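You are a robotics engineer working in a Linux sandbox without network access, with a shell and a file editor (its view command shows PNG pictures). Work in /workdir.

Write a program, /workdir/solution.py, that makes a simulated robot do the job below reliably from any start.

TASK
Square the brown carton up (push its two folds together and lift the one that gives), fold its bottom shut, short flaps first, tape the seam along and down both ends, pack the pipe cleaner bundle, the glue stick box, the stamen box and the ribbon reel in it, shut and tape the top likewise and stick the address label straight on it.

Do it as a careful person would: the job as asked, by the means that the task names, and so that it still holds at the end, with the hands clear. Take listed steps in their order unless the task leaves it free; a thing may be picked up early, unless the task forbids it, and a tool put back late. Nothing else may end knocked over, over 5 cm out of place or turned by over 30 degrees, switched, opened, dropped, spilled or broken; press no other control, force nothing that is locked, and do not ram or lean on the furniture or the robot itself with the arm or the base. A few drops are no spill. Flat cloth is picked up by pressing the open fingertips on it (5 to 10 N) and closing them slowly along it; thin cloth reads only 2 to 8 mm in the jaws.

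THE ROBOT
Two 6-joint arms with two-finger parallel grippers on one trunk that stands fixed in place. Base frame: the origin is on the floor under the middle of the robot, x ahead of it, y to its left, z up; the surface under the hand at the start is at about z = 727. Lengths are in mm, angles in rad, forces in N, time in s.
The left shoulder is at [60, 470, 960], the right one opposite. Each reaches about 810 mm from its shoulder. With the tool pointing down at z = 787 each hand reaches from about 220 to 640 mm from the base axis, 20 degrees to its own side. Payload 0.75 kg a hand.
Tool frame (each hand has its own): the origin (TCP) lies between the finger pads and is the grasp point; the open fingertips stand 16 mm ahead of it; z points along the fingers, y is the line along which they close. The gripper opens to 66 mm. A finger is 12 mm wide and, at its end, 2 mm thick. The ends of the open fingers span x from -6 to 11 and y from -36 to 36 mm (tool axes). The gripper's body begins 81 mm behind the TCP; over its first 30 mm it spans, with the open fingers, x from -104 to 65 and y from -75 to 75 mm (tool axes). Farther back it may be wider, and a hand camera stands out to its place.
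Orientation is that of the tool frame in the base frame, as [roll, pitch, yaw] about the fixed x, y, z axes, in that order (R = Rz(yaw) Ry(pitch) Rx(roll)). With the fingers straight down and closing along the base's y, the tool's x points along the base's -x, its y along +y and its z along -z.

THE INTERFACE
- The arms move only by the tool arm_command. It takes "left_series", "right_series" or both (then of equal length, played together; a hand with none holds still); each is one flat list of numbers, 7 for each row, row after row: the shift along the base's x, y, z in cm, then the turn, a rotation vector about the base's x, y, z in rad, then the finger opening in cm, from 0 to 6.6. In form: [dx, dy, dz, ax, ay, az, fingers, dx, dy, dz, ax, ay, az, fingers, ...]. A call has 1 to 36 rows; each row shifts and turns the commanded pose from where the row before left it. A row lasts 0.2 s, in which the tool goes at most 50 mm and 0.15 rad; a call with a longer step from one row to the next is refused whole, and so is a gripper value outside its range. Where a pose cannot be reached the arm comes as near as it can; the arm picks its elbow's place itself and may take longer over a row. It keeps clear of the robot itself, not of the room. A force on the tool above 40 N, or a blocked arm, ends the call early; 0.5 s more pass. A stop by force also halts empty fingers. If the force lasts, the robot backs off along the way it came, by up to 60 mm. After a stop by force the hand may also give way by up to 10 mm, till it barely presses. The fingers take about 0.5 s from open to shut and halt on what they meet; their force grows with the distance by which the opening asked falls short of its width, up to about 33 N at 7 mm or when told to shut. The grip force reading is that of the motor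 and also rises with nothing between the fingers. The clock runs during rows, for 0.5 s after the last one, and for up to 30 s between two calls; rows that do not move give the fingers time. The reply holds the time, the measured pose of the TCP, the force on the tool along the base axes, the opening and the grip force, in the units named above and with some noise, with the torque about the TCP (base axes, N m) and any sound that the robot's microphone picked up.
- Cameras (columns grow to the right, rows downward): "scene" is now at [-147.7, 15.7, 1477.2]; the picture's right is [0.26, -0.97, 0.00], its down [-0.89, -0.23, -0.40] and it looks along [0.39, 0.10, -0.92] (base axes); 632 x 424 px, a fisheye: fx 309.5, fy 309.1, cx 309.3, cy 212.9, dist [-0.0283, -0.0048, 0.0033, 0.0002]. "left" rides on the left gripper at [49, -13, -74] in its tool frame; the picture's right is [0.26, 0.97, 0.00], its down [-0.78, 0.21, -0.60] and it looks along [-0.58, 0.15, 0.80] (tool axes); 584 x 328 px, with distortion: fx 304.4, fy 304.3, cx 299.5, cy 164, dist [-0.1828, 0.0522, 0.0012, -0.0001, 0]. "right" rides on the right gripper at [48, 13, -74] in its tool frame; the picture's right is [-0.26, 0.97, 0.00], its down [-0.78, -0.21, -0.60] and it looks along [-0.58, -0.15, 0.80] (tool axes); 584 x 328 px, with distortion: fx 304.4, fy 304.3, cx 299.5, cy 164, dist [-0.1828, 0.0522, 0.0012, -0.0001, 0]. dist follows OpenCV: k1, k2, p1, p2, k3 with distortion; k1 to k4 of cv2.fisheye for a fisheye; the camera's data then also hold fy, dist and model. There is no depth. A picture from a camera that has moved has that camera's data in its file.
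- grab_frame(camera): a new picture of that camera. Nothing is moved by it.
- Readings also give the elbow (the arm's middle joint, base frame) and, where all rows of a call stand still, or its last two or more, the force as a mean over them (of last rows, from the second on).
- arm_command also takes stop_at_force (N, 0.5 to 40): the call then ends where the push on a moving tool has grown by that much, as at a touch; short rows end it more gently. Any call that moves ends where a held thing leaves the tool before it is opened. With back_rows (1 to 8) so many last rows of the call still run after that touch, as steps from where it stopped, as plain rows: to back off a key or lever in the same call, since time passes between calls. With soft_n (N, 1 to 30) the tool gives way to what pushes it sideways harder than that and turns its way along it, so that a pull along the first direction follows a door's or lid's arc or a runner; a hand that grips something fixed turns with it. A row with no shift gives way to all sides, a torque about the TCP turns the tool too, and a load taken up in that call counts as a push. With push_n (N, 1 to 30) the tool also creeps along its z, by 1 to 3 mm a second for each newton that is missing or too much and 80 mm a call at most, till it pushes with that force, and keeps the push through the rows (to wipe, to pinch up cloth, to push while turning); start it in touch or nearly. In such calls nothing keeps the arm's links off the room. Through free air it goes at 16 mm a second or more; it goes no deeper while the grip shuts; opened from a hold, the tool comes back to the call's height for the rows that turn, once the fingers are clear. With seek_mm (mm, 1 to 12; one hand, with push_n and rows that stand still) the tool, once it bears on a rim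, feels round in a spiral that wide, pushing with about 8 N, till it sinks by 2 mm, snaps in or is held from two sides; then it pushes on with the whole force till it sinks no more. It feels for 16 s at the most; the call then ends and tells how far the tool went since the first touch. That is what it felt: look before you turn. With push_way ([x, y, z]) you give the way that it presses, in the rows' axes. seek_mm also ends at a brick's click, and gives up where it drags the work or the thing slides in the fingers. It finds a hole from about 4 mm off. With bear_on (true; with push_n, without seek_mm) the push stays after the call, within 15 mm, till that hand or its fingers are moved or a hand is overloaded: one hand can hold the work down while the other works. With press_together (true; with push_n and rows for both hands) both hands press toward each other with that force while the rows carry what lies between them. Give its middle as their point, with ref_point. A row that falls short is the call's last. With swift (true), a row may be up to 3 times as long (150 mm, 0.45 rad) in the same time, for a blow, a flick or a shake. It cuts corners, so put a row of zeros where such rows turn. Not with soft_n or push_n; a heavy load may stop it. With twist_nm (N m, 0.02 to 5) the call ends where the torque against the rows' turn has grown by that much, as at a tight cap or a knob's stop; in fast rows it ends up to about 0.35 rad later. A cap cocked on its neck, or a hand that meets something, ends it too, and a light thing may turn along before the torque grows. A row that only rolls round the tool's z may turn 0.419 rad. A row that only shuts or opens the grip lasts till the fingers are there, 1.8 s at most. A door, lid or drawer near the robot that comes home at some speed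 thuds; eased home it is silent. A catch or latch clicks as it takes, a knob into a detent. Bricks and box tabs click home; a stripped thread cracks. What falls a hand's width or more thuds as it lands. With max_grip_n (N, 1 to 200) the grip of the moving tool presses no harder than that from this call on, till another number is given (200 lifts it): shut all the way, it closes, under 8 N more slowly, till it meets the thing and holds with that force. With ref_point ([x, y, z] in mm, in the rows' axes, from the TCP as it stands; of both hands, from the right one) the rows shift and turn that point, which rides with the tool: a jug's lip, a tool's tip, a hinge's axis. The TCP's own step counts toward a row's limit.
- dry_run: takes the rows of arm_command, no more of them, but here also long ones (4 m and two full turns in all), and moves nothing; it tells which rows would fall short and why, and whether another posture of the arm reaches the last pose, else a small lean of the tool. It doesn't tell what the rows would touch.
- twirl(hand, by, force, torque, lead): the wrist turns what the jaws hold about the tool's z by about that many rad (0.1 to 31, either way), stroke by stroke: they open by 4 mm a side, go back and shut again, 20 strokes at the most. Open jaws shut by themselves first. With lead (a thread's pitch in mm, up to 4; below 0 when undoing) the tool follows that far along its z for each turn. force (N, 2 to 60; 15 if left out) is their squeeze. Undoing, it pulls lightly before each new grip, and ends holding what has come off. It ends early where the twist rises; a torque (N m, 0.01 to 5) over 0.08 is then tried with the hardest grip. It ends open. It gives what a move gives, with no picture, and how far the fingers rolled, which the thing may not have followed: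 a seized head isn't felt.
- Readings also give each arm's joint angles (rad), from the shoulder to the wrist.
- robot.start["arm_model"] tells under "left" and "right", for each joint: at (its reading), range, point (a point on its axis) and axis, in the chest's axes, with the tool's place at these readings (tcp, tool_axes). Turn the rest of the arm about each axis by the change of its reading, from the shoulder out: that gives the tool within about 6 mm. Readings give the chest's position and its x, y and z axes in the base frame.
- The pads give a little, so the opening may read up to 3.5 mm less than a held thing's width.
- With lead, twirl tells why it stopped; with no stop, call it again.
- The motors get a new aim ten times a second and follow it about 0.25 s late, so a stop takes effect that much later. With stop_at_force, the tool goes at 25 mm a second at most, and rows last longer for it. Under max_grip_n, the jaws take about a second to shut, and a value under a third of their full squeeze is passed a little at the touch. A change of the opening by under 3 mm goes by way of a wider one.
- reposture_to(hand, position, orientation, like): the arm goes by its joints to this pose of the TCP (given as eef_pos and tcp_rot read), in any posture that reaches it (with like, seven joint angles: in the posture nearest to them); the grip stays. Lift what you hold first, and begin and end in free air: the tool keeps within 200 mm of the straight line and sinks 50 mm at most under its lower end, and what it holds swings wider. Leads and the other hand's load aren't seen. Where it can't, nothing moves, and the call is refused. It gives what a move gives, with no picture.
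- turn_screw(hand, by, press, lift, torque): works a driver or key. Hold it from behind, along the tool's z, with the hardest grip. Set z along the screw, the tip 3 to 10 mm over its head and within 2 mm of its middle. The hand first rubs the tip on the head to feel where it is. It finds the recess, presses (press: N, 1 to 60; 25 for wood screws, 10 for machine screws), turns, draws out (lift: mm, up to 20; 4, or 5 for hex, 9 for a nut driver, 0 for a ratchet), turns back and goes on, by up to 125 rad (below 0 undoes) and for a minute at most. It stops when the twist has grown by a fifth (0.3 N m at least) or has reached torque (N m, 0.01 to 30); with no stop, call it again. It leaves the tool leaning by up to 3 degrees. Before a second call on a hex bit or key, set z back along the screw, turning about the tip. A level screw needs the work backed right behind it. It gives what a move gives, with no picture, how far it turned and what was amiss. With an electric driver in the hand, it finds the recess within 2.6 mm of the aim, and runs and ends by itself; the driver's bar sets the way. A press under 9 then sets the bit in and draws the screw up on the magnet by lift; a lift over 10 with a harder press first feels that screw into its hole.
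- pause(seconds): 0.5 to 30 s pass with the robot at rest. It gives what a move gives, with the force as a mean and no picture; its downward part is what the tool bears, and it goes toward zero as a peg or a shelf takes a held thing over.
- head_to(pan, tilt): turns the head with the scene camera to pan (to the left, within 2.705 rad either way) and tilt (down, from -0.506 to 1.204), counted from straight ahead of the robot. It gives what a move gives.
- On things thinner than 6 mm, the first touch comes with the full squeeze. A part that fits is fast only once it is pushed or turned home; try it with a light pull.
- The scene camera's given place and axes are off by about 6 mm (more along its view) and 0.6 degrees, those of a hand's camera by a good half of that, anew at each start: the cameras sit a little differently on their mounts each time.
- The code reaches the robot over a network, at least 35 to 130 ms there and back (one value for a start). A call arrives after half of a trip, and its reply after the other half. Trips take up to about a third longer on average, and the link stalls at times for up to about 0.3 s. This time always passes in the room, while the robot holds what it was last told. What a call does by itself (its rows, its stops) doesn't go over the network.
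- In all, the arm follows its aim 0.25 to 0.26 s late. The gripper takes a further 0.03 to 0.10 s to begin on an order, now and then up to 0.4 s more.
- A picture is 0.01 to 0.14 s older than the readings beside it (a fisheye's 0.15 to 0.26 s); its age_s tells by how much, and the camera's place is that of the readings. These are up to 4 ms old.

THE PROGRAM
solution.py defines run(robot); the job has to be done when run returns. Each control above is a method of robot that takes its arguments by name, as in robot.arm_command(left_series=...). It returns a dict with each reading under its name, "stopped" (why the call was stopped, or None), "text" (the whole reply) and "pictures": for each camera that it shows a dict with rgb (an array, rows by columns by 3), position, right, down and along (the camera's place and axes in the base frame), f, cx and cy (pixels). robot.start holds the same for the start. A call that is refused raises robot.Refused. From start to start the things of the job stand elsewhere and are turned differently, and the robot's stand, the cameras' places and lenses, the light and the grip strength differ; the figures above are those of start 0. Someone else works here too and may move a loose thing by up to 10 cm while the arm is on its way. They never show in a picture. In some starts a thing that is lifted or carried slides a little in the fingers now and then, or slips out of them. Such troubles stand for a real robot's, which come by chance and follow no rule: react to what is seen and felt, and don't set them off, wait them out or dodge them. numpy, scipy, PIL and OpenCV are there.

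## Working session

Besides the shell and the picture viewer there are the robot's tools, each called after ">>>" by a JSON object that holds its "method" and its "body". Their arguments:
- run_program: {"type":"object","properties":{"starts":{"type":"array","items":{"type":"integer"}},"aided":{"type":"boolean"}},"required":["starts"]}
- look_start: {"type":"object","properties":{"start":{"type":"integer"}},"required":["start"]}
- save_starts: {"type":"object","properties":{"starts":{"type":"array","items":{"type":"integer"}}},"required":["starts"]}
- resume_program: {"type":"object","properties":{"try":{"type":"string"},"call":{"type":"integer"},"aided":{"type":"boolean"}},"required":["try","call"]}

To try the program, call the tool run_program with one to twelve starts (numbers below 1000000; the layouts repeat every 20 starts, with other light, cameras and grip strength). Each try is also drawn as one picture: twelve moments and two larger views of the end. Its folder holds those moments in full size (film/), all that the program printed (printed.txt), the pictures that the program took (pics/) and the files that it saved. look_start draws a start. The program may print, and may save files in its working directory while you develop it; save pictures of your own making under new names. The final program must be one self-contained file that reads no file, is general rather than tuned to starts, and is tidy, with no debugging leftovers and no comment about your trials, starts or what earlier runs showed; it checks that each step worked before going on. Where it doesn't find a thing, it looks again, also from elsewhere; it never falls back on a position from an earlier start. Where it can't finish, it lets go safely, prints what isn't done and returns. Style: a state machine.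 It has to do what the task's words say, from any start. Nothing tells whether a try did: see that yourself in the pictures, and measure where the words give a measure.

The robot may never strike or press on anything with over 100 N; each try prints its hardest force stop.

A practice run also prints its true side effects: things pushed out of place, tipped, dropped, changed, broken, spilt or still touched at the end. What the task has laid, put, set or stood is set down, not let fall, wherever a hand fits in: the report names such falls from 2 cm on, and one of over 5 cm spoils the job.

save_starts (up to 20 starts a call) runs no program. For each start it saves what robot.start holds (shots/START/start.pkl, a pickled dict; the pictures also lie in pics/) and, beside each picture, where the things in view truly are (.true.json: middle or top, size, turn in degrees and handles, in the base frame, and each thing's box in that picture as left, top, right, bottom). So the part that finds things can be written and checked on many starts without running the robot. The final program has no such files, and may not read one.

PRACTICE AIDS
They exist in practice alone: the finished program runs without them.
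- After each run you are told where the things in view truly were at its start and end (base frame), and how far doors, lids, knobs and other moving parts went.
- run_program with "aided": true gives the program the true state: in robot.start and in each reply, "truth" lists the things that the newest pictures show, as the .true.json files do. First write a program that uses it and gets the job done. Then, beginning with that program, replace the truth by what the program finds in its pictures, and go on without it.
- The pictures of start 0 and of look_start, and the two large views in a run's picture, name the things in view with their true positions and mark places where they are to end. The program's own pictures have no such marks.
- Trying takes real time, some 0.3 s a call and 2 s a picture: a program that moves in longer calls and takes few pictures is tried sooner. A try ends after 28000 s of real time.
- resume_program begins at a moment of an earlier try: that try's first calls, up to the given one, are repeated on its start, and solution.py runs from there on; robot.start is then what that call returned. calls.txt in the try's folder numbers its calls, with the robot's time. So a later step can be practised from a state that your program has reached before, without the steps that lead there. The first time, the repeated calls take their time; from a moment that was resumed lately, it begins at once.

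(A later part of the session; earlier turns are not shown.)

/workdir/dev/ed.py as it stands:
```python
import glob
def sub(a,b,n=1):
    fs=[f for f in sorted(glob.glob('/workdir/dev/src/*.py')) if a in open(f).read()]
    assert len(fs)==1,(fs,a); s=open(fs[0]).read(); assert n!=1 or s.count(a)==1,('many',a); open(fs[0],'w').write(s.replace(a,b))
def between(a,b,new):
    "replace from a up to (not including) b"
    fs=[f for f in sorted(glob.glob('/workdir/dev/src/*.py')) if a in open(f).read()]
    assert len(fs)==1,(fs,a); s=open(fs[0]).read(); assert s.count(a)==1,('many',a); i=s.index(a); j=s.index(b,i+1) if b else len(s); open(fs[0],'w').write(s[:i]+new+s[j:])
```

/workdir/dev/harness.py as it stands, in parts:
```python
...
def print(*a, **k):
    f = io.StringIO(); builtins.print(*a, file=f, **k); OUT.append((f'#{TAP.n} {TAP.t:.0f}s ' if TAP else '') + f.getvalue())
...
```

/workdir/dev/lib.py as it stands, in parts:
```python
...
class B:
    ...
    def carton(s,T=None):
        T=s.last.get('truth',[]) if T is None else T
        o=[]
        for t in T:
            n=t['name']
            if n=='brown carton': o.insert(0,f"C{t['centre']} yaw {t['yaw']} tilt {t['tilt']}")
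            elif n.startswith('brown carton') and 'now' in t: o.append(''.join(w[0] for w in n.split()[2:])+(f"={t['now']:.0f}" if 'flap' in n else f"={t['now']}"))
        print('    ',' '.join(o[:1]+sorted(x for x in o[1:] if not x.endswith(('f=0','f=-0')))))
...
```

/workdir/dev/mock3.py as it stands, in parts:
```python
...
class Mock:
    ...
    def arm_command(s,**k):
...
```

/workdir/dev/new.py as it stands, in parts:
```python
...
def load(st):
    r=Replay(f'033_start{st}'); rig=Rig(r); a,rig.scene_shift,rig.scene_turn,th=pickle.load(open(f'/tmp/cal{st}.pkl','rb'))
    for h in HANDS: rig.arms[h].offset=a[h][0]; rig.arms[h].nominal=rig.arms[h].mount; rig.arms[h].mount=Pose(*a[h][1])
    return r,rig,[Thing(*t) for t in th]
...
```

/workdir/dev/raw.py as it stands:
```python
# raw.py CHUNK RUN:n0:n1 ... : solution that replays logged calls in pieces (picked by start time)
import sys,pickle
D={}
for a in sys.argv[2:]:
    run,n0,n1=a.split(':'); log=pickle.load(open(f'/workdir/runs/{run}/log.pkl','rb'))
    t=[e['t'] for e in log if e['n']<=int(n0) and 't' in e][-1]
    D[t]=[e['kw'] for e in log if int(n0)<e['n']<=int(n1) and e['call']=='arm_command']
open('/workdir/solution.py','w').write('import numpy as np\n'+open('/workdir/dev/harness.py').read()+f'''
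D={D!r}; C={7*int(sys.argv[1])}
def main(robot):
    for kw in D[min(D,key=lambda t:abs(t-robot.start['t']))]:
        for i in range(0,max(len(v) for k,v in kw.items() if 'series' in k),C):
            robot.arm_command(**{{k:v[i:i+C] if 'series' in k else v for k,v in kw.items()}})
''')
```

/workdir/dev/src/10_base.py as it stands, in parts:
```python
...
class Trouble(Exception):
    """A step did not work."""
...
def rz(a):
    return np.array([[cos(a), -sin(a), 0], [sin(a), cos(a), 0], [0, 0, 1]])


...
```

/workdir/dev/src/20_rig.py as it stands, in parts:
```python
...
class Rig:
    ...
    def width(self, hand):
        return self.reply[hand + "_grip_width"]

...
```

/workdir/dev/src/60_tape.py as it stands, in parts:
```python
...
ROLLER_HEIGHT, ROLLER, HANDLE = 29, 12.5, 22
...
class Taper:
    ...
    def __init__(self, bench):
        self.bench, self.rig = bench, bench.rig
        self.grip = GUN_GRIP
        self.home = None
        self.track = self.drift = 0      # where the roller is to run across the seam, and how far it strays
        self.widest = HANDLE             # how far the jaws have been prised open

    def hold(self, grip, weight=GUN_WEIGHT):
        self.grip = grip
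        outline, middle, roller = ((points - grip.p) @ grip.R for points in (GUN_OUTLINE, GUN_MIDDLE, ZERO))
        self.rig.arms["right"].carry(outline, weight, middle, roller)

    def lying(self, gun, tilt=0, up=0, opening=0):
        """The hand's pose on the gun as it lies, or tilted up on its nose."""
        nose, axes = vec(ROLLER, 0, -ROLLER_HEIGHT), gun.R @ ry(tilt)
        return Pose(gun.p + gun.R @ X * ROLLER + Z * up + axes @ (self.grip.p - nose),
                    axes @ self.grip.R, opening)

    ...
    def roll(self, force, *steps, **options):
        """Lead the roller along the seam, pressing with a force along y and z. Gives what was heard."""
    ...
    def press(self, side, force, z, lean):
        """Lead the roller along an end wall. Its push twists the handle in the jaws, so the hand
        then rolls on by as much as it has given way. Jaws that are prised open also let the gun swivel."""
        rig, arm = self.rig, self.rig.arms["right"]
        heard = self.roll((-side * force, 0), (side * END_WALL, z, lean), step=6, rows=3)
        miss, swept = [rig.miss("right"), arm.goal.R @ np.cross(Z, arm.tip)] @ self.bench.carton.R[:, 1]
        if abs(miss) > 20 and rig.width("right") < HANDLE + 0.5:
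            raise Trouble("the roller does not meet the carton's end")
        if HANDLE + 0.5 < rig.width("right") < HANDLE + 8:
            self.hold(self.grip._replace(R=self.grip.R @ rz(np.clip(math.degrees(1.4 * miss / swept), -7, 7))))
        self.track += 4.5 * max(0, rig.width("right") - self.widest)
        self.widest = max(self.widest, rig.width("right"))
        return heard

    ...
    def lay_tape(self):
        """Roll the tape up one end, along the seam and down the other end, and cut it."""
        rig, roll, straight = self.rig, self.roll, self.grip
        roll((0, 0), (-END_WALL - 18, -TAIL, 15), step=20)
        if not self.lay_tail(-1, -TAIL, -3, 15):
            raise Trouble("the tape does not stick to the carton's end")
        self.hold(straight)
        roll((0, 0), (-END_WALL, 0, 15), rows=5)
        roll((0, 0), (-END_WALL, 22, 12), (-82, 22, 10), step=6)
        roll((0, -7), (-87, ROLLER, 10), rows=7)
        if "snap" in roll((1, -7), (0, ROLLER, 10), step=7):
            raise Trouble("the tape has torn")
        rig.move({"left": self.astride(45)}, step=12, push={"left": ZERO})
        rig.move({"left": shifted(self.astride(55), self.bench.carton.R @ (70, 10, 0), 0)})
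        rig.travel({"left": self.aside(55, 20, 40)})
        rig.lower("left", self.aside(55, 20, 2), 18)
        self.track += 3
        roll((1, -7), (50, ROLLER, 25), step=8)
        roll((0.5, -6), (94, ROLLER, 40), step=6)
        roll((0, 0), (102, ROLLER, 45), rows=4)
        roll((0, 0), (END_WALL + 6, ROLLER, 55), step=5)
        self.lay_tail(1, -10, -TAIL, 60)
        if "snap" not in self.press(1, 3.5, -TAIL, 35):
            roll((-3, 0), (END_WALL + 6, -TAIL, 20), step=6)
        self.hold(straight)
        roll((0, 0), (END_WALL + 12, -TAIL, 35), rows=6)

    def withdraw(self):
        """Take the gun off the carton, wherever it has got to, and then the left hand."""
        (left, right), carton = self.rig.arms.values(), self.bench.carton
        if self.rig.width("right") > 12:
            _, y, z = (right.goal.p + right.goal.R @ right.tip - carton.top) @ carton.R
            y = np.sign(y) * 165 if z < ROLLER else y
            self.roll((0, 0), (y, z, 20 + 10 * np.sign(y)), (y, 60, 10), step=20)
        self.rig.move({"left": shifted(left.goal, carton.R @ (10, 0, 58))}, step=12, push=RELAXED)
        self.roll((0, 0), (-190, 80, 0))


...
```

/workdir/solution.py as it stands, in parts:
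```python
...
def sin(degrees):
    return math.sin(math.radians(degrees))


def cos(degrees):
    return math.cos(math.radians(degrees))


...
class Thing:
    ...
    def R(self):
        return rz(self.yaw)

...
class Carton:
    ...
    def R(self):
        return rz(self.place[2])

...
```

```bash
cd /workdir/dev; grep -h ' grip ' /workdir/runs/054_start{1,3,4,7,8,10,14}/out.txt | tr -s ' ' | cut -d' ' -f4- | tr '\n' ';'; echo; cat rl.py; python3 rl.py 054_start3 140 176
```

```text
[-5.7 0. -0.7] -6.4;[-5.2 0. -0.2] -1.9;[-0.2 0. -0.1] -1.3;[-0.5 0. -0.4] -4.0;[-1.4 0. -0.4] -3.4;[-0.5 0. -0.5] -4.3;[-1.2 0. -0.2] -1.6;[-3. 0. 0.] 0.2;[-1.3 0. -0.3] -2.5;[-1.3 0. -0.3] -2.8;[-3.2 0. -0.1] -1.3;[-0.9 0. 0.1] 0.8;[-1. 0. 0.] 0.2;[-2.5 0. -0.4] -4.0;[-3.3 0. -0.3] -2.5;[-2.4 0. -0.3] -3.1;[-3.3 0. -0.3] -2.5;[-3.9 0. 0.1] 0.5;[-3.9 0. 0.1] 0.5;[-4. 0. 0.] 0.2;
# rl.py RUN n0 n1: true roller against the true carton
exec(open('/workdir/dev/new.py').read())
r=Replay(sys.argv[1]); last=ZERO
for e in r.log:
    T={t['name']:t for t in e.get('truth',[])}; g=T.get('blue tape gun')
    if g and e['call']=='arm_command' and 'right_series' in e['kw'] and int(sys.argv[2])<=e['n']<=int(sys.argv[3]):
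        b=true_box(T); h,s,_=gun_skew(T); z=rz(b[2]+180+h)@vec(cos(s),0,sin(s)); c,H=vec(*g['centre']),vec(*g['handles'][0]); d=unit(c-H)
        if abs(d[2])>.9: z=rz(g['yaw']-90)@vec(cos(s),0,sin(s)) if 0 else z
        G=np.column_stack([d,np.cross(z,d),z])@rz(-heading_of([93,17.7])); top=906.2 if max(t['pivot'][2] for n,t in T.items() if n.endswith('flap'))>870 else 832.5
        p=((c+H)/2-G@vec(-187.5,41.15,0)-at_height(b,top))@rz(b[2])
        print(e['n'],p.round().astype(int),'lean',round(math.degrees(math.acos(-G[2,0]))),'yaw',round(h),'slope',s,'w',e['right_grip_width'],b.round().astype(int),*[l[6:] for l in e['text'].split('\n') if l.startswith('heard')])
141 [  15 -191   37] lean 5 yaw -1 slope -5 w 22.0 [ 359 -202   45]
145 [ 16 -28  37] lean 5 yaw 4 slope -5 w 22.0 [ 358 -204   44]
147 [  18 -152   36] lean 5 yaw 0 slope -5 w 22.0 [ 358 -204   44]
148 [   8 -143  -52] lean 14 yaw 2 slope -1 w 22.0 [ 358 -204   44]
149 [   7 -132  -51] lean 14 yaw 0 slope -2 w 22.0 [ 358 -204   44]
150 [   6 -119  -52] lean 14 yaw 0 slope -2 w 22.0 [ 358 -204   44]
151 [   5 -120  -52] lean 14 yaw 0 slope -2 w 22.0 [ 358 -204   44]
152 [   4 -120  -53] lean 14 yaw 0 slope -2 w 22.0 [ 358 -204   44]
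153 [   4 -121  -53] lean 15 yaw 1 slope -2 w 22.0 [ 358 -204   44]
154 [   4 -121  -53] lean 15 yaw 1 slope -2 w 22.0 [ 358 -204   44]
155 [   7 -121  -39] lean 15 yaw 0 slope -2 w 22.0 [ 358 -204   44]
156 [   6 -121  -21] lean 15 yaw 0 slope -2 w 22.0 [ 358 -204   44]
157 [   7 -119   -5] lean 15 yaw 1 slope -2 w 22.0 [ 358 -204   44]
158 [   6 -119   -4] lean 14 yaw 1 slope -2 w 22.0 [ 358 -204   44]
159 [  17 -120  -50] lean 14 yaw 2 slope -2 w 22.0 [ 358 -204   44]
160 [  16 -121  -53] lean 15 yaw 1 slope -2 w 22.0 [ 358 -204   44]
161 [  18 -120  -53] lean 15 yaw -2 slope -3 w 22.0 [ 358 -204   44]
162 [  18 -120  -53] lean 15 yaw 0 slope -3 w 22.0 [ 358 -204   44]
163 [  18 -120  -53] lean 15 yaw 0 slope -3 w 22.0 [ 358 -204   44]
164 [  18 -121  -39] lean 16 yaw -1 slope -3 w 22.0 [ 358 -204   44]
165 [  20 -120  -22] lean 16 yaw -1 slope -3 w 22.0 [ 358 -204   44]
166 [  18 -120   -5] lean 16 yaw 2 slope -2 w 22.0 [ 358 -204   44]
167 [  21 -121   -4] lean 15 yaw 1 slope -3 w 22.0 [ 358 -204   44]
168 [   4 -122  -53] lean 15 yaw 0 slope -4 w 22.0 [ 358 -204   44]
169 [   2 -120  -54] lean 15 yaw -1 slope -4 w 22.0 [ 358 -204   44]
170 [   1 -120  -54] lean 15 yaw -1 slope -4 w 22.0 [ 358 -204   44]
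171 [   1 -120  -54] lean 15 yaw -1 slope -4 w 22.0 [ 358 -204   44]
172 [   1 -120  -54] lean 15 yaw -1 slope -4 w 22.0 [ 358 -204   44]
173 [   2 -122  -40] lean 16 yaw -1 slope -4 w 22.0 [ 358 -204   44]
174 [   3 -120  -22] lean 15 yaw -1 slope -4 w 22.0 [ 358 -204   44]
175 [   3 -121   -6] lean 16 yaw -1 slope -4 w 22.0 [ 358 -204   44]
176 [   2 -120   -3] lean 14 yaw 0 slope -4 w 22.0 [ 358 -204   44]
```

```bash
cd /workdir/dev; cat > /tmp/t.py <<'E'
import glob,re,numpy as np
np.set_printoptions(precision=1,suppress=True)
for f in sorted(glob.glob('/workdir/runs/05[24]_*/out.txt')):
    L=open(f).read().split('\n')
    for i,l in enumerate(L):
        if ' grip ' in l:
            rows=[];rip=set()
            for m in L[i+1:i+30]:
                if 'rip' in m: rip.add(m.split()[0])
                if ' roller ' in m and '[' in m: rows.append((m.split()[0],[np.array(x.split(),float) for x in re.findall(r'\[([^\]]*)\]',m)]))
            if len(rows)<10: continue
            free=rows[1][1]; on=np.mean([r[1][:4] for r in rows[7:9]],0)
            print(f.split('/')[3][1:].replace('start',''),rows[0][0],''.join('R' if r[0] in rip else '.' for r in rows[7:10]),'free miss',free[2],'F',free[3],'| on own',on[0][:2],'true',on[1],'F',on[3],'box',rows[7][1][4])
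E
python3 /tmp/t.py | tr -s ' '
```

```text
52_1 #169 R.R free miss [ 7.2 -3.7 3.1] F [ 6. -2. -4.] | on own [ -2.4 -120.4] true [ -4.8 -115.6 -33.4] F [ 1.5 -5. -7. ] box [-4.9 2.9 -1.5]
52_1 #260 ... free miss [ 4.9 -3.8 1.5] F [ 5. -2. -3.] | on own [ -0.7 -118.7] true [ 39.2 -124.3 -38.9] F [ 1.5 -5. -7.5] box [-1.1 -4.8 -0.4]
52_1 #339 R.R free miss [ 5.7 -1.5 3.6] F [ 5. -2. -3.] | on own [ -1.4 -120. ] true [ -1.2 -124.3 -31.3] F [ 1.5 -6. -6.5] box [-1.2 -7.7 -0.8]
52_13 #153 R.R free miss [ 6.4 -2. 5.1] F [ 6. -2. -4.] | on own [ -1.4 -120.2] true [ 1.5 -114.8 -29.4] F [ 1. -5.5 -7.5] box [-4.1 3.7 0.6]
52_13 #401 R.R free miss [ 5.4 -3. 2. ] F [ 5. -2. -4.] | on own [ -1.7 -120.8] true [ 0.2 -118.2 -32.5] F [ 1. -5. -8.5] box [-2.4 0.8 -0.2]
52_19 #138 R.R free miss [ 6.2 -0.9 3.4] F [ 6. -2. -4.] | on own [ -1.2 -120.5] true [ -7.5 -120.8 -30.2] F [ 1.5 -5.5 -8. ] box [-5.4 -6.7 -1.3]
52_19 #409 R.R free miss [ 5.5 -0.3 1.7] F [ 5. -1. -4.] | on own [ -1. -119.3] true [ -7.2 -123.4 -31.6] F [ 1. -6. -9.] box [ 1.1 -5.2 -0.6]
52_2 #224 .RR free miss [ 6.2 -3.4 3.4] F [ 5. -3. -4.] | on own [ -1.6 -118.4] true [ -1.4 -121.3 -37.7] F [ 1. -5. -7.5] box [-0. -1.5 -1.6]
52_4 #204 R.R free miss [ 5.5 -0.8 2.1] F [ 6. -2. -3.] | on own [ -1.9 -119.8] true [ -5.5 -117.6 -27.9] F [ 1.5 -5. -8. ] box [-6. -3.8 -1.7]
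52_4 #532 ... free miss [-75.2 -27.9 -53.5] F [-6. -7. -1.] | on own [ 3.4 -96.3] true [ -7.2 -69.8 -87.1] F [ 3. -3. -6.5] box [-68.3 -49.3 34.3]
52_5 #149 R.R free miss [ 6.4 -1.8 1.4] F [ 5. -2. -3.] | on own [ -1.6 -121.5] true [ 0.9 -115.5 -31.6] F [ 1.5 -4.5 -8. ] box [-3.9 4.3 0.4]
52_5 #384 R.R free miss [ 4.4 -1.3 0.4] F [ 5. -2. -5.] | on own [ -1.7 -120.6] true [ 0.3 -117.7 -30.6] F [ 0.5 -5.5 -8. ] box [-0.4 2.3 -0.2]
52_7 #155 RRR free miss [ 7.9 -4.3 4.5] F [ 5. -2. -4.] | on own [ -1.5 -119.2] true [ 1.8 -122.2 -40. ] F [ 1.5 -5. -8. ] box [ 0.9 -0.8 -0.7]
54_0 #177 ... free miss [ 6.9 -2.6 2. ] F [ 5. -3. -2.] | on own [ 0.4 -114.8] true [ -0.8 -115.8 -30.6] F [ 1. -4. -8.] box [-5.4 0.8 -0.3]
54_0 #248 ... free miss [ 6.2 -1.9 1.5] F [ 5. -2. -3.] | on own [ -2.5 -114.8] true [ -2.1 -115.1 -29.1] F [ 0.5 -4.5 -8. ] box [-5.4 0.3 -0.1]
54_1 #178 ... free miss [ 5.1 -2.5 0.6] F [ 5. -2. -3.] | on own [ -0.5 -111.7] true [ 0.9 -116.8 -32.9] F [ 1. -2.5 -7.5] box [-2. 6. 0.2]
54_1 #248 ... free miss [ 4.9 -1.7 0.8] F [ 5. -2. -4.] | on own [ -1.1 -112.5] true [ -0.8 -116.7 -30.5] F [ 1. -3. -7.5] box [-1.9 3.4 0. ]
54_1 #318 ... free miss [ 5.1 -1.7 1.2] F [ 5. -2. -5.] | on own [ -1.9 -114.6] true [ -2.4 -116.8 -32.5] F [ 1.5 -4. -6.5] box [-4.4 2. -1.3]
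54_10 #144 ... free miss [ 7.7 -2. 1.8] F [ 4. -2. -3.] | on own [ -1.5 -115.7] true [ -2.2 -116.5 -26.8] F [ 1.5 -4. -8. ] box [-2.4 1.8 0.3]
54_10 #214 ... free miss [ 6.8 -3.9 3.6] F [ 5. -2. -4.] | on own [ -1.2 -116.3] true [ -4.8 -120.5 -28.1] F [ 2. -5. -7.5] box [-2.9 -2.7 -1.1]
54_10 #284 .R. free miss [ 5.7 -1.3 5.2] F [ 5. -2. -4.] | on own [ -1.7 -116.1] true [ -2.3 -120.7 -28. ] F [ 1. -4.5 -8. ] box [-1.9 -3.2 -1.1]
54_14 #173 ... free miss [ 5.4 -1.6 0.7] F [ 5. -2. -3.] | on own [ -0.7 -113.9] true [ 2.6 -123.2 -29.6] F [ 1.5 -4. -8.5] box [ 0.4 -2.8 0.6]
54_14 #243 ..R free miss [ 5. -3.7 2.2] F [ 4. -2. -4.] | on own [ -0.9 -117.3] true [ -0.8 -121.9 -27.4] F [ 2. -5. -8.] box [ 0.9 -2.4 0.3]
54_14 #318 RR. free miss [ 3.5 -2.2 2.7] F [ 5. -2. -4.] | on own [ 0.9 -117.1] true [ 3.2 -127.1 -27.9] F [ 1.5 -5. -7. ] box [ 0.3 -9.4 0. ]
54_14 #550 ..R free miss [ 2.5 -4. 0.7] F [ 6. -1. -5.] | on own [ -0.3 -114.6] true [ 2.6 -124.6 -28.2] F [ 1.5 -3.5 -8. ] box [ 1.6 -2.7 0.6]
54_15 #141 RR. free miss [ 5.1 -2.3 1.2] F [ 5. -3. -3.] | on own [ -2.3 -117.3] true [ -2.4 -123.2 -31.8] F [ 1. -4. -8.] box [-3.5 -5.7 -1.6]
54_2 #200 ... free miss [ 5.4 -1.7 2.6] F [ 5. -2. -3.] | on own [ -0.6 -112.8] true [ 1.8 -117.6 -30.2] F [ 0.5 -3. -8. ] box [-1.9 2.3 0.1]
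54_2 #271 ... free miss [ 6.5 -4.1 2.7] F [ 6. -2. -4.] | on own [ -1.8 -114.6] true [ 1.6 -120.1 -29.4] F [ 1. -3.5 -8. ] box [-1.4 -1.7 -0.9]
54_2 #342 ... free miss [ 6.3 -2.9 1.5] F [ 5. -2. -3.] | on own [ 0.5 -113.7] true [ 4.5 -120.2 -29.8] F [ 1.5 -4. -7.5] box [-1.4 -1.2 -0.9]
54_3 #148 ... free miss [ 6.9 -2.9 2.9] F [ 5. -2. -4.] | on own [ -0.1 -113.2] true [ 4.6 -116.3 -30.1] F [ 2. -3.5 -7. ] box [-2.9 3.8 -0.1]
54_3 #218 ... free miss [ 5.7 -3.1 3.1] F [ 5. -3. -4.] | on own [ -0.6 -115.2] true [ 4.7 -119.2 -28.8] F [ 1.5 -3.5 -6.5] box [-3. -1.8 -1.2]
54_3 #286 ... free miss [ 5.3 -3.2 2.5] F [ 6. -2. -3.] | on own [ -2.4 -114.2] true [ 3. -118.4 -29.4] F [ 1. -4.5 -7.5] box [-1.5 0.7 -1.1]
54_4 #184 R.R free miss [ 5.6 -0.4 1.7] F [ 6. -2. -4.] | on own [ -1.9 -116.6] true [ -2.1 -118.7 -28.5] F [ 1. -4. -8.] box [-6. -2.8 -1.5]
54_4 #475 RR. free miss [ 6.3 -0.7 2.4] F [ 6. -3. -5.] | on own [ -1.6 -117.1] true [ -1.8 -119.3 -27.5] F [ 1.5 -4. -8. ] box [-0.9 0.3 0.1]
54_6 #157 ... free miss [ 5.4 -4.3 3. ] F [ 5. -3. -3.] | on own [ -0.5 -116.7] true [ 1.6 -124.3 -30.6] F [ 1.5 -5. -7. ] box [3.1 1.4 0.7]
54_6 #227 ... free miss [ 7.1 -4.3 2.6] F [ 5. -2. -4.] | on own [ -1.4 -116.3] true [ -0.5 -124.4 -29.9] F [ 1.5 -5. -7. ] box [2.1 0.4 1.2]
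54_6 #297 ... free miss [ 5.5 -2. 1.4] F [ 5. -2. -4.] | on own [ -1.2 -113.6] true [ 1.7 -123.7 -29.9] F [ 2. -4.5 -7.5] box [1.8 0.6 0.7]
54_7 #157 ... free miss [ 7. -2.3 2.2] F [ 6. -2. -4.] | on own [ 0. -111.7] true [ 5.6 -120.5 -31.4] F [ 2. -3. -7.] box [1.4 0.7 0.6]
54_7 #227 ... free miss [ 5.5 -1. 1.3] F [ 5. -2. -4.] | on own [ -0.6 -114.3] true [ 8.1 -123.8 -30.8] F [ 1.5 -3. -7. ] box [ 2.9 -3.3 -0.7]
54_7 #297 ... free miss [ 6.3 -2.2 1.9] F [ 5. -2. -4.] | on own [ -0.9 -114.2] true [ 5.2 -124.6 -29.5] F [ 1. -4.5 -8. ] box [ 2.8 -3.2 -1.1]
54_8 #192 R.. free miss [ 5.9 -0.4 2.3] F [ 5. -1. -4.] | on own [ -0.9 -115.5] true [ 5. -117.8 -28.4] F [ 1.5 -4.5 -6.5] box [0.1 2.8 0.6]
54_8 #265 R.R free miss [ 7.1 -2. 4.1] F [ 5. -2. -4.] | on own [ -2.4 -120.2] true [ 4.5 -125.5 -30.1] F [ 1.5 -5. -8. ] box [ 4.1 -4.2 -0.7]
```

```bash
cd /workdir/dev; python3 - <<'E'
exec(open('ed.py').read())
between('''        if abs(miss) > 20 and rig.width''','''        self.track += 4.5''','''        if abs(miss) > 28:
            raise Trouble("the roller does not meet the carton's end")
        most = 6 + 5 * np.clip(rig.width("right") - HANDLE, 0, 6)
        self.twist_to(np.clip(self.twist + np.clip(math.degrees(1.4 * miss / swept), -7, 7), -most, most))
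''')
sub('''    def lying(self, gun''','''    def twist_to(self, angle):
        self.hold(self.grip._replace(R=self.grip.R @ rz(angle - self.twist)))
        self.twist = angle

    def lying(self, gun''')
sub('''        self.widest = HANDLE             # how far the jaws have been prised open
''','''        self.twist, self.widest = 0, HANDLE      # the handle's twist in the jaws, and how far it has prised them open
''')
sub("rig, roll, straight = self.rig, self.roll, self.grip","rig, roll = self.rig, self.roll")
sub("        self.hold(straight)\n","        self.twist_to(0)\n",2)
sub('''        if self.rig.width("right") > 12:
            _, y, z = (right.goal.p + right.goal.R @ right.tip - carton.top) @ carton.R
            y = np.sign(y) * 165 if z < ROLLER else y
            self.roll((0, 0), (y, z, 20 + 10 * np.sign(y)), (y, 60, 10), step=20)
''','''        _, y, z = (right.goal.p + right.goal.R @ right.tip - carton.top) @ carton.R
        y = np.sign(y) * 165 if z < ROLLER else y
        self.twist_to(0)
        self.roll((0, 0), (y, z, 20 + 10 * np.sign(y)), (y, 60, 10), step=20, rows=4)
''')
E
for s in 4 8 11; do ./pr 054_start$s 130 | grep -B6 -A5 'check_standing: ' | tr -s ' '; echo; done; python3 tr.py 054_start4 72 86 | tr -s ' ' | cut -c1-200
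```

```text
#72 159s spot glue stick box True 1 [ 8.1 -0.5 -0.3] 0.56
#74 165s tube [ 468.9 -136.4 18.7] 80 0.42
#85 194s == stand_up -> check_standing lw=60 rw=60
#87 200s fit [ 380. -122. 2.2] err [125.4 -66.1 -2.9] 0.11 [0, 0, 0, 0]
#87 200s fit [321.5 -56.5 5.5] err [66.9 -0.6 0.4] 0.14 [0, 0, 0, 0]
#87 200s == check_standing -> None lw=60 rw=60
#87 200s check_standing: the carton does not look as it should
#94 211s tube [ 392.5 -117. 5.8] 58 0.43
#94 211s == check_square -> square lw=60 rw=60
#103 258s == square -> check_square lw=97 rw=97
#106 264s tube [ 402.5 -179. 6.8] 90 0.41
#106 264s == check_square -> stand_up lw=92 rw=92

#77 197s == check_square -> stand_up lw=88 rw=88
#81 229s tube [ 458.9 -200.8 17.9] 86 0.4
#92 257s == stand_up -> check_standing lw=61 rw=61
#94 263s fit [ 397. -122.5 0. ] err [155.7 -76. -1.1] 0.15 [0, 0, 0, 0]
#94 263s fit [ 470. -123. -2.8] err [228.7 -76.5 -3.9] 0.16 [0, 0, 0, 0]
#94 263s == check_standing -> None lw=61 rw=61
#94 263s check_standing: the carton does not look as it should
#101 273s tube [ 367.5 -119.5 1.2] 60 0.33
#101 273s == check_square -> square lw=61 rw=61
#110 320s == square -> check_square lw=98 rw=98
#113 325s tube [ 373.5 -180.5 4. ] 90 0.37
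#113 325s == check_square -> stand_up lw=92 rw=92

#88 192s == check_square -> stand_up lw=85 rw=85
#92 206s tube [ 470.9 -125.3 24.2] 84 0.41
#103 236s == stand_up -> check_standing lw=60 rw=60
#105 242s fit [ 351.5 -123.5 1. ] err [112. -70.4 -3.6] 0.08 [0, 0, 0, 0]
#105 242s fit [ 402. -121.5 2.2] err [162.5 -68.4 -2.3] 0.13 [0, 0, 0, 0]
#105 242s == check_standing -> None lw=60 rw=60
#105 242s check_standing: the carton does not look as it should
#112 253s tube [ 375. -121. 4.] 60 0.4
#112 253s == check_square -> square lw=60 rw=60
#121 300s == square -> check_square lw=97 rw=97
#124 305s tube [ 383.5 -181. 4.2] 90 0.41
#124 305s == check_square -> stand_up lw=92 rw=92

 73 165 L[351. 163.7 987.9] F[-2 2 0] w66 R[352.4 -317.2 989.1] F[-2 -1 0] w66 C[443 -66 729] y19 t0 lw=80
 75 172 L[406. 64.3 841. ] F[-4 4 2] w0 R[495. -214.1 842.6] F[-4 -1 1] w57 C[443 -66 729] y19 t0 lw=80
 76 174 L[416.4 30.6 829.5] F[-5 6 0] w0 R[485.8 -182.3 829.7] F[6 -1 -4] w57 C[443 -66 729] y19 t0 lw=83
 77 176 L[423.2 29.7 831.4] F[-5 15 1] w0 R[485.8 -181.3 831.7] F[4 -15 -1] w57 C[450 -76 729] y18 t0 lw=88
 78 178 L[421.6 30.4 930.9] F[-4 16 -5] w0 R[485.9 -181.4 935.1] F[10 -14 -3] w57 C[449 -74 830] y18 t1 lw=86
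 79 182 L[335. -61.9 938.9] F[0 -1 2] w0 R[354.8 -245. 935. ] F[3 0 -3] w57 C[385 -81 729] y4 t0 lw=80
 80 183 L[338.2 -59. 937.9] F[0 -1 2] w0 R[357.8 -250. 935.2] F[2 0 -3] w57 C[385 -81 729] y4 t0 lw=80
 81 188 L[359.9 -59.9 913.6] F[-1 2 1] w0 R[383.2 -247.2 902.9] F[-4 0 2] w57 C[385 -81 729] y4 t0 lw=80
 82 190 L[358.9 -63.4 880.3] F[1 -2 6] w0 R[382.6 -246.9 859.7] F[-3 0 2] w57 C[385 -81 729] y4 t0 lw=71
 83 191 L[357.3 -60.3 858.5] F[-2 1 2] w0 R[383.7 -248.3 847.4] F[-4 -2 2] w57 C[382 -50 729] y5 t0 lw=53
 84 193 L[377. -45.1 851. ] F[-1 1 2] w0 R[394.4 -261.8 845.6] F[-2 0 2] w57 C[382 -49 729] y5 t0 lw=49
 85 194 L[375.3 0.1 864. ] F[5 -4 -2] w0 R[395.1 -309. 859.4] F[0 1 -2] w57 C[381 -45 729] y5 t0 lw=60
 86 200 L[350.8 83.5 985.8] F[3 -2 -2] w66 R[351.6 -393.3 988.8] F[0 1 -2] w66 C[381 -45 729] y5 t0 lw=60
```

```bash
cd /workdir/dev; python3 raw.py 2 054_start4:78:79; cat tw.py | head -20
```

```text
# tw.py RUN CALRUN [n0 n1]: fingertips in the true end walls' frames (up, axis, off)
exec(open('/workdir/dev/tr.py').read().split('if __name__')[0])
r=Replay(sys.argv[1]); rig=calrig(Replay(sys.argv[2])); n0,n1=map(int,sys.argv[3:5] or (0,9999))
for e in r.log:
    if 'left_eef_pos' not in e or not n0<=e['n']<=n1: continue
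    rig.take(e); T={t['name'][13:]:t for t in e.get('truth',[]) if t['name'].startswith('brown carton')}
    P=lambda n:vec(*T[n]['pivot'])
    def wall(w):
        if w+' wall' in T: return vec(*T[w+' wall']['centre'])
        if w=='front' and '' in T: return vec(*T['']['centre'])
        f=[n for n in T if n.startswith(w) and 'flap' in n]
        return P(f[0])+ax*(1 if 'bottom' in f[0] else -1)*(46.5 if w in HANDS else 50.5) if f else None
    W=[n for n in T if 'wall' in n]; ax=-unit(T[W[0]]['axis'])*(1 if 'right' not in W[0] else 1); ang=T[W[0]]['now'] if 'back' not in W[0] else 180-T[W[0]]['now']
    L,R,F,B=map(wall,('left','right','front','back')); mid=(F+B)/2 if F is not None and B is not None else (L+R)/2
    L,R=(2*mid-R if L is None else L),(2*mid-L if R is None else R); up=unit(B-mid if B is not None else mid-F); n=np.cross(up,ax); M=np.column_stack([up,ax,n])
    l,rr=(a.pose() for a in rig.arms.values()); f=lambda v:np.round(v).astype(int)
    print(e['n'],'roll',round(math.degrees(math.atan2(-ax[2],ax[0]))),'hand',round(math.degrees(math.atan2(abs(rr.R[0,1]),abs(rr.R[2,1])))),'sh',round(ang),'LR',f(L-R),'L',f((l.p+l.R@(0,0,16)-L)@M),'R',*(f((rr.p+rr.R@(2,s*35,16)-R)@M) for s in(1,-1)),'tips',f(l.p+16*l.R[:,2]),f(rr.p+16*rr.R[:,2]),'F',f(e['left_contact_force']),f(e['right_contact_force']))
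```

>>> {"method": "resume_program", "body": {"try": "054_start4", "call": 78, "aided": true}}

```text
start 4: the program ran to its end; ended at 186 s after 8 calls; force stops 0; side effects: none; picture: runs/055_start4/film.png
truly, at the start (base frame, mm): brown carton middle [430.0, -104.0, 729.0], turned -73.0 degrees; pipe cleaner bundle middle [432.0, 141.0, 737.0], turned 11.0 degrees; brown carton inside top [387.0, -117.0, 805.0], turned -73.0 degrees; glue stick box middle [475.0, 232.0, 734.0], turned 160.0 degrees; stamen box middle [318.0, 282.0, 739.0], turned 150.0 degrees; ribbon reel middle [311.0, 202.0, 737.0], turned 91.0 degrees; address label middle [590.0, 221.0, 800.0], turned -87.0 degrees; brown carton left bottom flap middle [339.0, -100.0, 735.0], turned to 0.0 degrees (shut 90.0, open 0.0); brown carton front bottom flap middle [345.0, -130.0, 729.0], turned to 0.0 degrees (shut 90.0, open 0.0); brown carton left wall middle [421.0, -75.0, 735.0], turned to 2.0 degrees (shut 90.0, open 0.0); brown carton back bottom flap middle [389.0, -273.0, 738.0], turned to 0.0 degrees (shut 90.0, open 0.0); label feeder middle [628.0, 223.0, 762.0], turned -87.0 degrees; brown carton left top flap middle [502.0, -50.0, 735.0], turned to 0.0 degrees (shut 90.0, open 0.0); brown carton back wall middle [474.0, -247.0, 738.0], turned to 178.0 degrees (shut 90.0, open 0.0); brown carton front top flap middle [514.0, -77.0, 729.0], turned to 0.0 degrees (shut 90.0, open 0.0); hamper tray middle [416.0, 490.0, 740.0], turned -90.0 degrees
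truly, at the end (base frame, mm): brown carton middle [386.0, -90.0, 729.0], turned -88.0 degrees; pipe cleaner bundle middle [432.0, 141.0, 737.0], turned 11.0 degrees; glue stick box middle [475.0, 232.0, 734.0], turned 160.0 degrees; stamen box middle [318.0, 282.0, 739.0], turned 150.0 degrees; ribbon reel middle [311.0, 202.0, 737.0], turned 91.0 degrees; address label middle [590.0, 221.0, 800.0], turned -87.0 degrees; brown carton back bottom flap middle [298.0, -114.0, 881.0], turned to 0.1 degrees (shut 90.0, open 0.0); brown carton back wall middle [387.0, -111.0, 881.0], turned to 98.3 degrees (shut 90.0, open 0.0); brown carton right wall middle [391.0, -207.0, 805.0], turned to 81.7 degrees (shut 90.0, open 0.0); brown carton right bottom flap middle [306.0, -210.0, 804.0], turned to 0.0 degrees (shut 90.0, open 0.0); brown carton left bottom flap middle [298.0, 3.0, 805.0], turned to 0.0 degrees (shut 90.0, open 0.0); brown carton left wall middle [383.0, 6.0, 805.0], turned to 81.7 degrees (shut 90.0, open 0.0); brown carton back top flap middle [476.0, -108.0, 881.0], turned to 0.1 degrees (shut 90.0, open 0.0); brown carton right top flap middle [475.0, -204.0, 804.0], turned to 0.1 degrees (shut 90.0, open 0.0); brown carton left top flap middle [468.0, 9.0, 805.0], turned to 0.0 degrees (shut 90.0, open 0.0); brown carton front bottom flap middle [298.0, -93.0, 729.0], turned to 0.0 degrees (shut 90.0, open 0.0)
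truly, parts that move: brown carton left bottom flap turns from 90 (shut) to 0 (open) degrees: 0 at the start, 0 to 0 on the way, 0 at the end; brown carton front bottom flap turns from 90 (shut) to 0 (open) degrees: 0 at the start, 0 to 0.1 on the way, 0 at the end; brown carton left wall turns from 90 (shut) to 0 (open) degrees: 2 at the start, 2 to 135 on the way, 81.7 at the end; brown carton back bottom flap turns from 90 (shut) to 0 (open) degrees: 0 at the start, 0 to 0.1 on the way, 0.1 at the end; brown carton left top flap turns from 90 (shut) to 0 (open) degrees: 0 at the start, 0 to 0 on the way, 0 at the end; brown carton back wall turns from 90 (shut) to 0 (open) degrees: 178 at the start, 45 to 178 on the way, 98.3 at the end; brown carton front top flap turns from 90 (shut) to 0 (open) degrees: 0 at the start, 0 to 0.1 on the way, 0 at the end; brown carton back top flap turns from 90 (shut) to 0 (open) degrees: 0 at the start, 0 to 0.1 on the way, 0.1 at the end
```

```bash
cd /workdir/dev; python3 tw.py 054_start4 054_start4 76 78 | tr -s ' '; python3 tw.py 055_start4 054_start4 | tr -s ' '
```

```text
76 roll 0 hand 0 sh 83 LR [-69 202 0] L [24 7 6] R [60 2 -1] [-9 1 -9] tips [416 31 830] [ 486 -182 830] F [-5 6 0] [ 6 -1 -4]
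77 roll 0 hand 0 sh 88 LR [-64 204 0] L [25 7 5] R [61 1 -1] [-9 1 -2] tips [423 30 831] [ 486 -181 832] F [-5 15 1] [ 4 -15 -1]
78 roll 0 hand 0 sh 86 LR [-66 204 -4] L [26 6 5] R [61 0 -1] [-9 0 -3] tips [422 30 931] [ 486 -181 935] F [-4 16 -5] [ 10 -14 -3]
0 roll 0 hand 0 sh 86 LR [-65 204 -4] L [26 6 5] R [61 1 -1] [-9 1 -4] tips [422 30 931] [ 486 -181 935] F [-3 14 -4] [ 10 -13 -4]
1 roll 0 hand 0 sh 89 LR [-53 207 -3] L [25 6 5] R [61 0 -2] [-9 0 -1] tips [419 25 931] [ 469 -189 935] F [ 3 7 -1] [ 8 -13 -4]
2 roll 0 hand 0 sh 89 LR [-42 209 -2] L [24 6 4] R [62 1 -2] [-8 1 -2] tips [414 17 930] [ 454 -199 935] F [ 3 8 -1] [ 7 -13 -4]
3 roll 0 hand 0 sh 90 LR [-36 210 -2] L [25 6 5] R [61 0 -2] [-9 0 -2] tips [406 7 931] [ 440 -210 934] F [ 4 7 -1] [ 6 -13 -4]
4 roll 0 hand 0 sh 89 LR [-28 211 -2] L [24 6 5] R [61 2 -2] [-9 2 -2] tips [397 -2 930] [ 424 -219 934] F [ 3 8 -1] [ 6 -12 -5]
5 roll 0 hand 0 sh 82 LR [ -7 213 0] L [135 -26 -22] R [163 2 21] [94 1 12] tips [359 -35 935] [ 393 -208 934] F [ 4 -5 -1] [ 4 0 -4]
6 roll 0 hand 0 sh 82 LR [ -7 213 0] L [137 -31 -28] R [166 -11 9] [ 97 -11 -1] tips [354 -42 937] [ 382 -221 936] F [ 2 -2 2] [ 3 1 -3]
7 roll 0 hand 0 sh 82 LR [ -7 213 0] L [141 -40 -37] R [167 -25 -3] [ 98 -25 -12] tips [345 -52 940] [ 368 -233 936] F [ 1 -1 1] [ 4 1 -3]
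8 roll 0 hand 0 sh 82 LR [ -7 213 0] L [142 -50 -46] R [169 -38 -14] [100 -38 -23] tips [336 -61 939] [ 355 -245 936] F [0 0 2] [ 3 1 -4]
```

```bash
cd /workdir/dev; for f in /workdir/runs/05[24]_*/out.txt; do echo -n "$(echo $f | cut -d/ -f4 | sed s/start//) "; grep -B1 -A4 'stand_up -> check_st' $f | grep -E 'tube|check_standing ->' | head -2 | tr -s ' ' | cut -d' ' -f4-9 | cut -c1-26 | tr '\n' ' '; echo; done | sed 's/check_standing//'
cat > /tmp/b.py <<'E'
def main(robot):
    from scipy.spatial.transform import Rotation
    r=robot.start; h=np.radians(18.7-93); ax=np.array([-np.sin(h),np.cos(h),0])*-np.radians(1.0)
    for i in range(13):
        z=Rotation.from_euler('xyz',r['left_tcp_rot']).as_matrix()@[-5,0,16]
        r=robot.arm_command(left_series=[0,0,0,*map(float,ax),0]*2,ref_point=list(map(float,z)))
E
(echo 'import numpy as np'; cat harness.py /tmp/b.py) > ../solution.py
```

```text
052_0 
052_1 [ 379.1 -261.9 -7. ] 76  -> fold_sho 
052_13 [ 470.8 -218.8 -3.1] 80 0.  -> fold_sho 
052_19 [ 378.5 -226. -0.8] 76 0.4  -> fold_sho 
052_2 [ 356.9 -172. -11.1] 76 0.  -> fold_sho 
052_4 [ 479.5 -130.6 24.7] 84 0.  -> None lw= 
052_5 [ 434.5 -223.3 4.1] 78 0.4  -> fold_sho 
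052_7 [ 366.2 -307.3 3.5] 88 0.4  -> fold_sho 
054_0 [ 364.8 -261.6 -9. ] 76  -> fold_sho 
054_1 [ 370.4 -352.1 -6.4] 84 0.  -> fold_sho 
054_10 [ 367.1 -277.3 -5.6] 84 0.  -> fold_sho 
054_11 [ 470.9 -125.3 24.2] 84 0.  -> None lw= 
054_14 [ 354.8 -260. -11.2] 78 0.  -> fold_sho 
054_15 [ 370.6 -265.3 1.3] 76 0.4  -> fold_sho 
054_2 [ 383.7 -166.6 -4.2] 78 0.  -> fold_sho 
054_3 [ 362.7 -228.7 -0.7] 80 0.  -> fold_sho 
054_4 [ 468.9 -136.4 18.7] 80 0.  -> None lw= 
054_6 [ 374.5 -252.6 -6.6] 78 0.  -> fold_sho 
054_7 [ 366.7 -303.3 5.5] 88 0.4  -> fold_sho 
054_8 [ 458.9 -200.8 17.9] 86 0.  -> None lw= 
```

>>> {"method": "resume_program", "body": {"try": "054_start4", "call": 78, "aided": true}}

```text
start 4: the program ran to its end; ended at 191 s after 13 calls; force stops 0; side effects: post carton right is still touched; post carton left is still touched; picture: runs/056_start4/film.png
truly, at the start (base frame, mm): brown carton middle [430.0, -104.0, 729.0], turned -73.0 degrees; pipe cleaner bundle middle [432.0, 141.0, 737.0], turned 11.0 degrees; brown carton inside top [387.0, -117.0, 805.0], turned -73.0 degrees; glue stick box middle [475.0, 232.0, 734.0], turned 160.0 degrees; stamen box middle [318.0, 282.0, 739.0], turned 150.0 degrees; ribbon reel middle [311.0, 202.0, 737.0], turned 91.0 degrees; address label middle [590.0, 221.0, 800.0], turned -87.0 degrees; brown carton left bottom flap middle [339.0, -100.0, 735.0], turned to 0.0 degrees (shut 90.0, open 0.0); brown carton front bottom flap middle [345.0, -130.0, 729.0], turned to 0.0 degrees (shut 90.0, open 0.0); brown carton left wall middle [421.0, -75.0, 735.0], turned to 2.0 degrees (shut 90.0, open 0.0); brown carton back bottom flap middle [389.0, -273.0, 738.0], turned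 to 0.0 degrees (shut 90.0, open 0.0); label feeder middle [628.0, 223.0, 762.0], turned -87.0 degrees; brown carton left top flap middle [502.0, -50.0, 735.0], turned to 0.0 degrees (shut 90.0, open 0.0); brown carton back wall middle [474.0, -247.0, 738.0], turned to 178.0 degrees (shut 90.0, open 0.0); brown carton front top flap middle [514.0, -77.0, 729.0], turned to 0.0 degrees (shut 90.0, open 0.0); hamper tray middle [416.0, 490.0, 740.0], turned -90.0 degrees
truly, at the end (base frame, mm): brown carton middle [459.0, -82.0, 837.0], turned -75.0 degrees; pipe cleaner bundle middle [432.0, 141.0, 737.0], turned 11.0 degrees; glue stick box middle [475.0, 232.0, 734.0], turned 160.0 degrees; stamen box middle [318.0, 282.0, 739.0], turned 150.0 degrees; ribbon reel middle [311.0, 202.0, 737.0], turned 91.0 degrees; address label middle [590.0, 221.0, 800.0], turned -87.0 degrees; brown carton right wall middle [486.0, -186.0, 910.0], turned to 91.7 degrees (shut 90.0, open 0.0); brown carton left wall middle [431.0, 21.0, 917.0], turned to 91.7 degrees (shut 90.0, open 0.0); brown carton left top flap middle [513.0, 42.0, 918.0], turned to 0.0 degrees (shut 90.0, open 0.0); brown carton right top flap middle [568.0, -164.0, 910.0], turned to 0.1 degrees (shut 90.0, open 0.0); brown carton right bottom flap middle [403.0, -207.0, 910.0], turned to 0.0 degrees (shut 90.0, open 0.0); brown carton left bottom flap middle [349.0, -1.0, 917.0], turned to 0.0 degrees (shut 90.0, open 0.0); brown carton back wall middle [458.0, -83.0, 991.0], turned to 88.3 degrees (shut 90.0, open 0.0); brown carton back top flap middle [544.0, -60.0, 991.0], turned to 0.0 degrees (shut 90.0, open 0.0); brown carton back bottom flap middle [372.0, -105.0, 990.0], turned to 0.0 degrees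 (shut 90.0, open 0.0); brown carton front bottom flap middle [373.0, -105.0, 837.0], turned to 0.1 degrees (shut 90.0, open 0.0)
truly, parts that move: brown carton left bottom flap turns from 90 (shut) to 0 (open) degrees: 0 at the start, 0 to 0 on the way, 0 at the end; brown carton front bottom flap turns from 90 (shut) to 0 (open) degrees: 0 at the start, 0 to 0.1 on the way, 0.1 at the end; brown carton left wall turns from 90 (shut) to 0 (open) degrees: 2 at the start, 2 to 91.7 on the way, 91.7 at the end; brown carton back bottom flap turns from 90 (shut) to 0 (open) degrees: 0 at the start, 0 to 0 on the way, 0 at the end; brown carton left top flap turns from 90 (shut) to 0 (open) degrees: 0 at the start, 0 to 0 on the way, 0 at the end; brown carton back wall turns from 90 (shut) to 0 (open) degrees: 178 at the start, 88.3 to 178 on the way, 88.3 at the end; brown carton front top flap turns from 90 (shut) to 0 (open) degrees: 0 at the start, 0 to 0 on the way, 0 at the end; brown carton right wall turns from 90 (shut) to 0 (open) degrees: 86.5 at the start, 86.5 to 91.7 on the way, 91.7 at the end
```

```bash
cd /workdir/dev; python3 tw.py 056_start4 054_start4 | tr -s ' ' | cut -d' ' -f1,6-
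```

```text
0 sh 86 LR [-66 204 -4] L [26 6 5] R [61 0 -1] [-9 0 -3] tips [422 30 931] [ 486 -181 935] F [-3 14 -4] [ 10 -13 -4]
1 sh 90 LR [-63 205 3] L [25 6 4] R [61 1 -1] [-9 0 -1] tips [425 29 937] [ 486 -182 935] F [1 8 0] [ 11 -13 -4]
2 sh 90 LR [-64 204 1] L [26 7 5] R [61 0 -1] [-9 -1 -1] tips [425 29 936] [ 486 -182 935] F [ 2 8 -1] [ 9 -14 -4]
3 sh 90 LR [-64 204 1] L [25 7 5] R [61 0 -1] [-9 -1 -1] tips [425 29 935] [ 486 -182 935] F [ 1 10 -1] [ 9 -14 -2]
4 sh 90 LR [-63 204 1] L [25 6 5] R [61 0 -1] [-9 -1 -1] tips [425 29 935] [ 486 -182 935] F [ 2 10 -2] [ 10 -14 -3]
5 sh 90 LR [-63 204 1] L [24 6 5] R [62 0 -1] [-8 0 -1] tips [425 28 934] [ 486 -182 936] F [ 2 10 -1] [ 10 -15 -3]
6 sh 90 LR [-61 204 1] L [25 7 5] R [62 0 -2] [-8 0 -2] tips [428 28 935] [ 487 -183 936] F [ 0 11 0] [ 10 -15 -3]
7 sh 90 LR [-60 204 1] L [25 5 5] R [61 1 -2] [-9 0 -1] tips [428 27 936] [ 487 -184 936] F [ 1 11 -1] [ 10 -17 -3]
8 sh 90 LR [-60 205 1] L [26 5 4] R [60 1 -1] [-10 0 0] tips [428 27 937] [ 486 -184 935] F [ 0 10 -2] [ 9 -16 -3]
9 sh 90 LR [-60 205 1] L [26 5 5] R [61 1 -1] [-9 0 -1] tips [427 27 937] [ 487 -185 936] F [ 1 11 -1] [ 10 -16 -3]
10 sh 90 LR [-59 205 2] L [26 4 4] R [61 0 -1] [-9 -1 -1] tips [429 26 938] [ 487 -185 936] F [ 0 12 -1] [ 9 -16 -3]
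11 sh 91 LR [-58 206 3] L [25 5 4] R [61 1 -1] [-9 0 -1] tips [431 26 938] [ 487 -185 936] F [ 1 11 -1] [ 8 -16 -4]
12 sh 91 LR [-56 206 5] L [25 4 4] R [61 1 -2] [-9 0 -2] tips [432 26 940] [ 488 -186 936] F [ 1 12 -1] [ 8 -16 -3]
13 sh 92 LR [-55 207 7] L [26 5 4] R [62 0 -1] [-8 -1 -1] tips [435 26 943] [ 488 -186 937] F [ 1 10 0] [ 8 -14 -3]
```

```bash
cd /workdir/dev; python3 - <<'E'
import pickle,numpy as np
np.set_printoptions(precision=2,suppress=True,linewidth=200)
log=pickle.load(open('/workdir/runs/055_start4/log.pkl','rb'))
for e in log[3:7]:
    print(e['n'],e['t'],[np.reshape(e['kw'][h+'_series'],(-1,7))[:,:3].ravel() for h in('left','right')])
    print('   ',np.degrees(np.delete(e['left_joint angles'],2)).round(),np.degrees(np.delete(e['right_joint angles'],2)).round())
print([l for l in log[5]['text'].split('\n') if not l.startswith(('left_','right_','chest','head','t:'))][:4])
E
```

```text
3 181.0 [array([-0.45, -0.37, -0.07, -0.45, -0.37, -0.07]), array([-0.64, -0.66, -0.07, -0.64, -0.65, -0.07])]
    [ 48.  26.  84.  23.  41. -91.] [  5.  39. 100.  88.  96. -49.]
4 182.0 [array([-0.45, -0.37, -0.08, -0.46, -0.37, -0.09]), array([-0.65, -0.64, -0.07, -0.65, -0.64, -0.07])]
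    [ 49.  25.  86.  29.  38. -96.] [  4.  36. 106.  88.  96. -52.]
5 183.0 [array([-0.46, -0.38, -0.12, -0.46, -0.38, -0.27]), array([-0.66, -0.63, -0.07, -0.66, -0.63, -0.06])]
    [  53.   25.   87.   36.   36. -103.] [  6.  33. 112.  88.  95. -56.]
6 184.0 [array([-0.47, -0.39, -0.51, -0.48, -0.39, -0.65]), array([-0.67, -0.62, -0.06, -0.67, -0.62, -0.06])]
    [  53.   25.   89.   44.   34. -111.] [  5.  30. 117.  88.  95. -58.]
["left joints allow a turn about the tool's z of: [1.222, -4.887]", "right joints allow a turn about the tool's z of: [4.014, -2.094]"]
```

```bash
cd /workdir/dev; python3 - <<'E'
import pickle,numpy as np
log=pickle.load(open('/workdir/runs/054_start4/log.pkl','rb'))
kw=[e['kw'] for e in log if e['n']==79][0]
L=np.reshape(kw['left_series'],(-1,7)); R=np.reshape(kw['right_series'],(-1,7))
L[:,3:5]=0; L[:,5]=R[:,5]
open('/tmp/b.py','w').write(f'''
L={L.tolist()}; R={R.tolist()}
def main(robot):
    for a,b in ((0,7),(7,8),(8,9),(9,10),(10,11),(11,13),(13,16)): robot.arm_command(left_series=sum(L[a:b],[]),right_series=sum(R[a:b],[]))
''')
E
(echo 'import numpy as np'; cat harness.py /tmp/b.py) > ../solution.py
```

```text
(no output)
```

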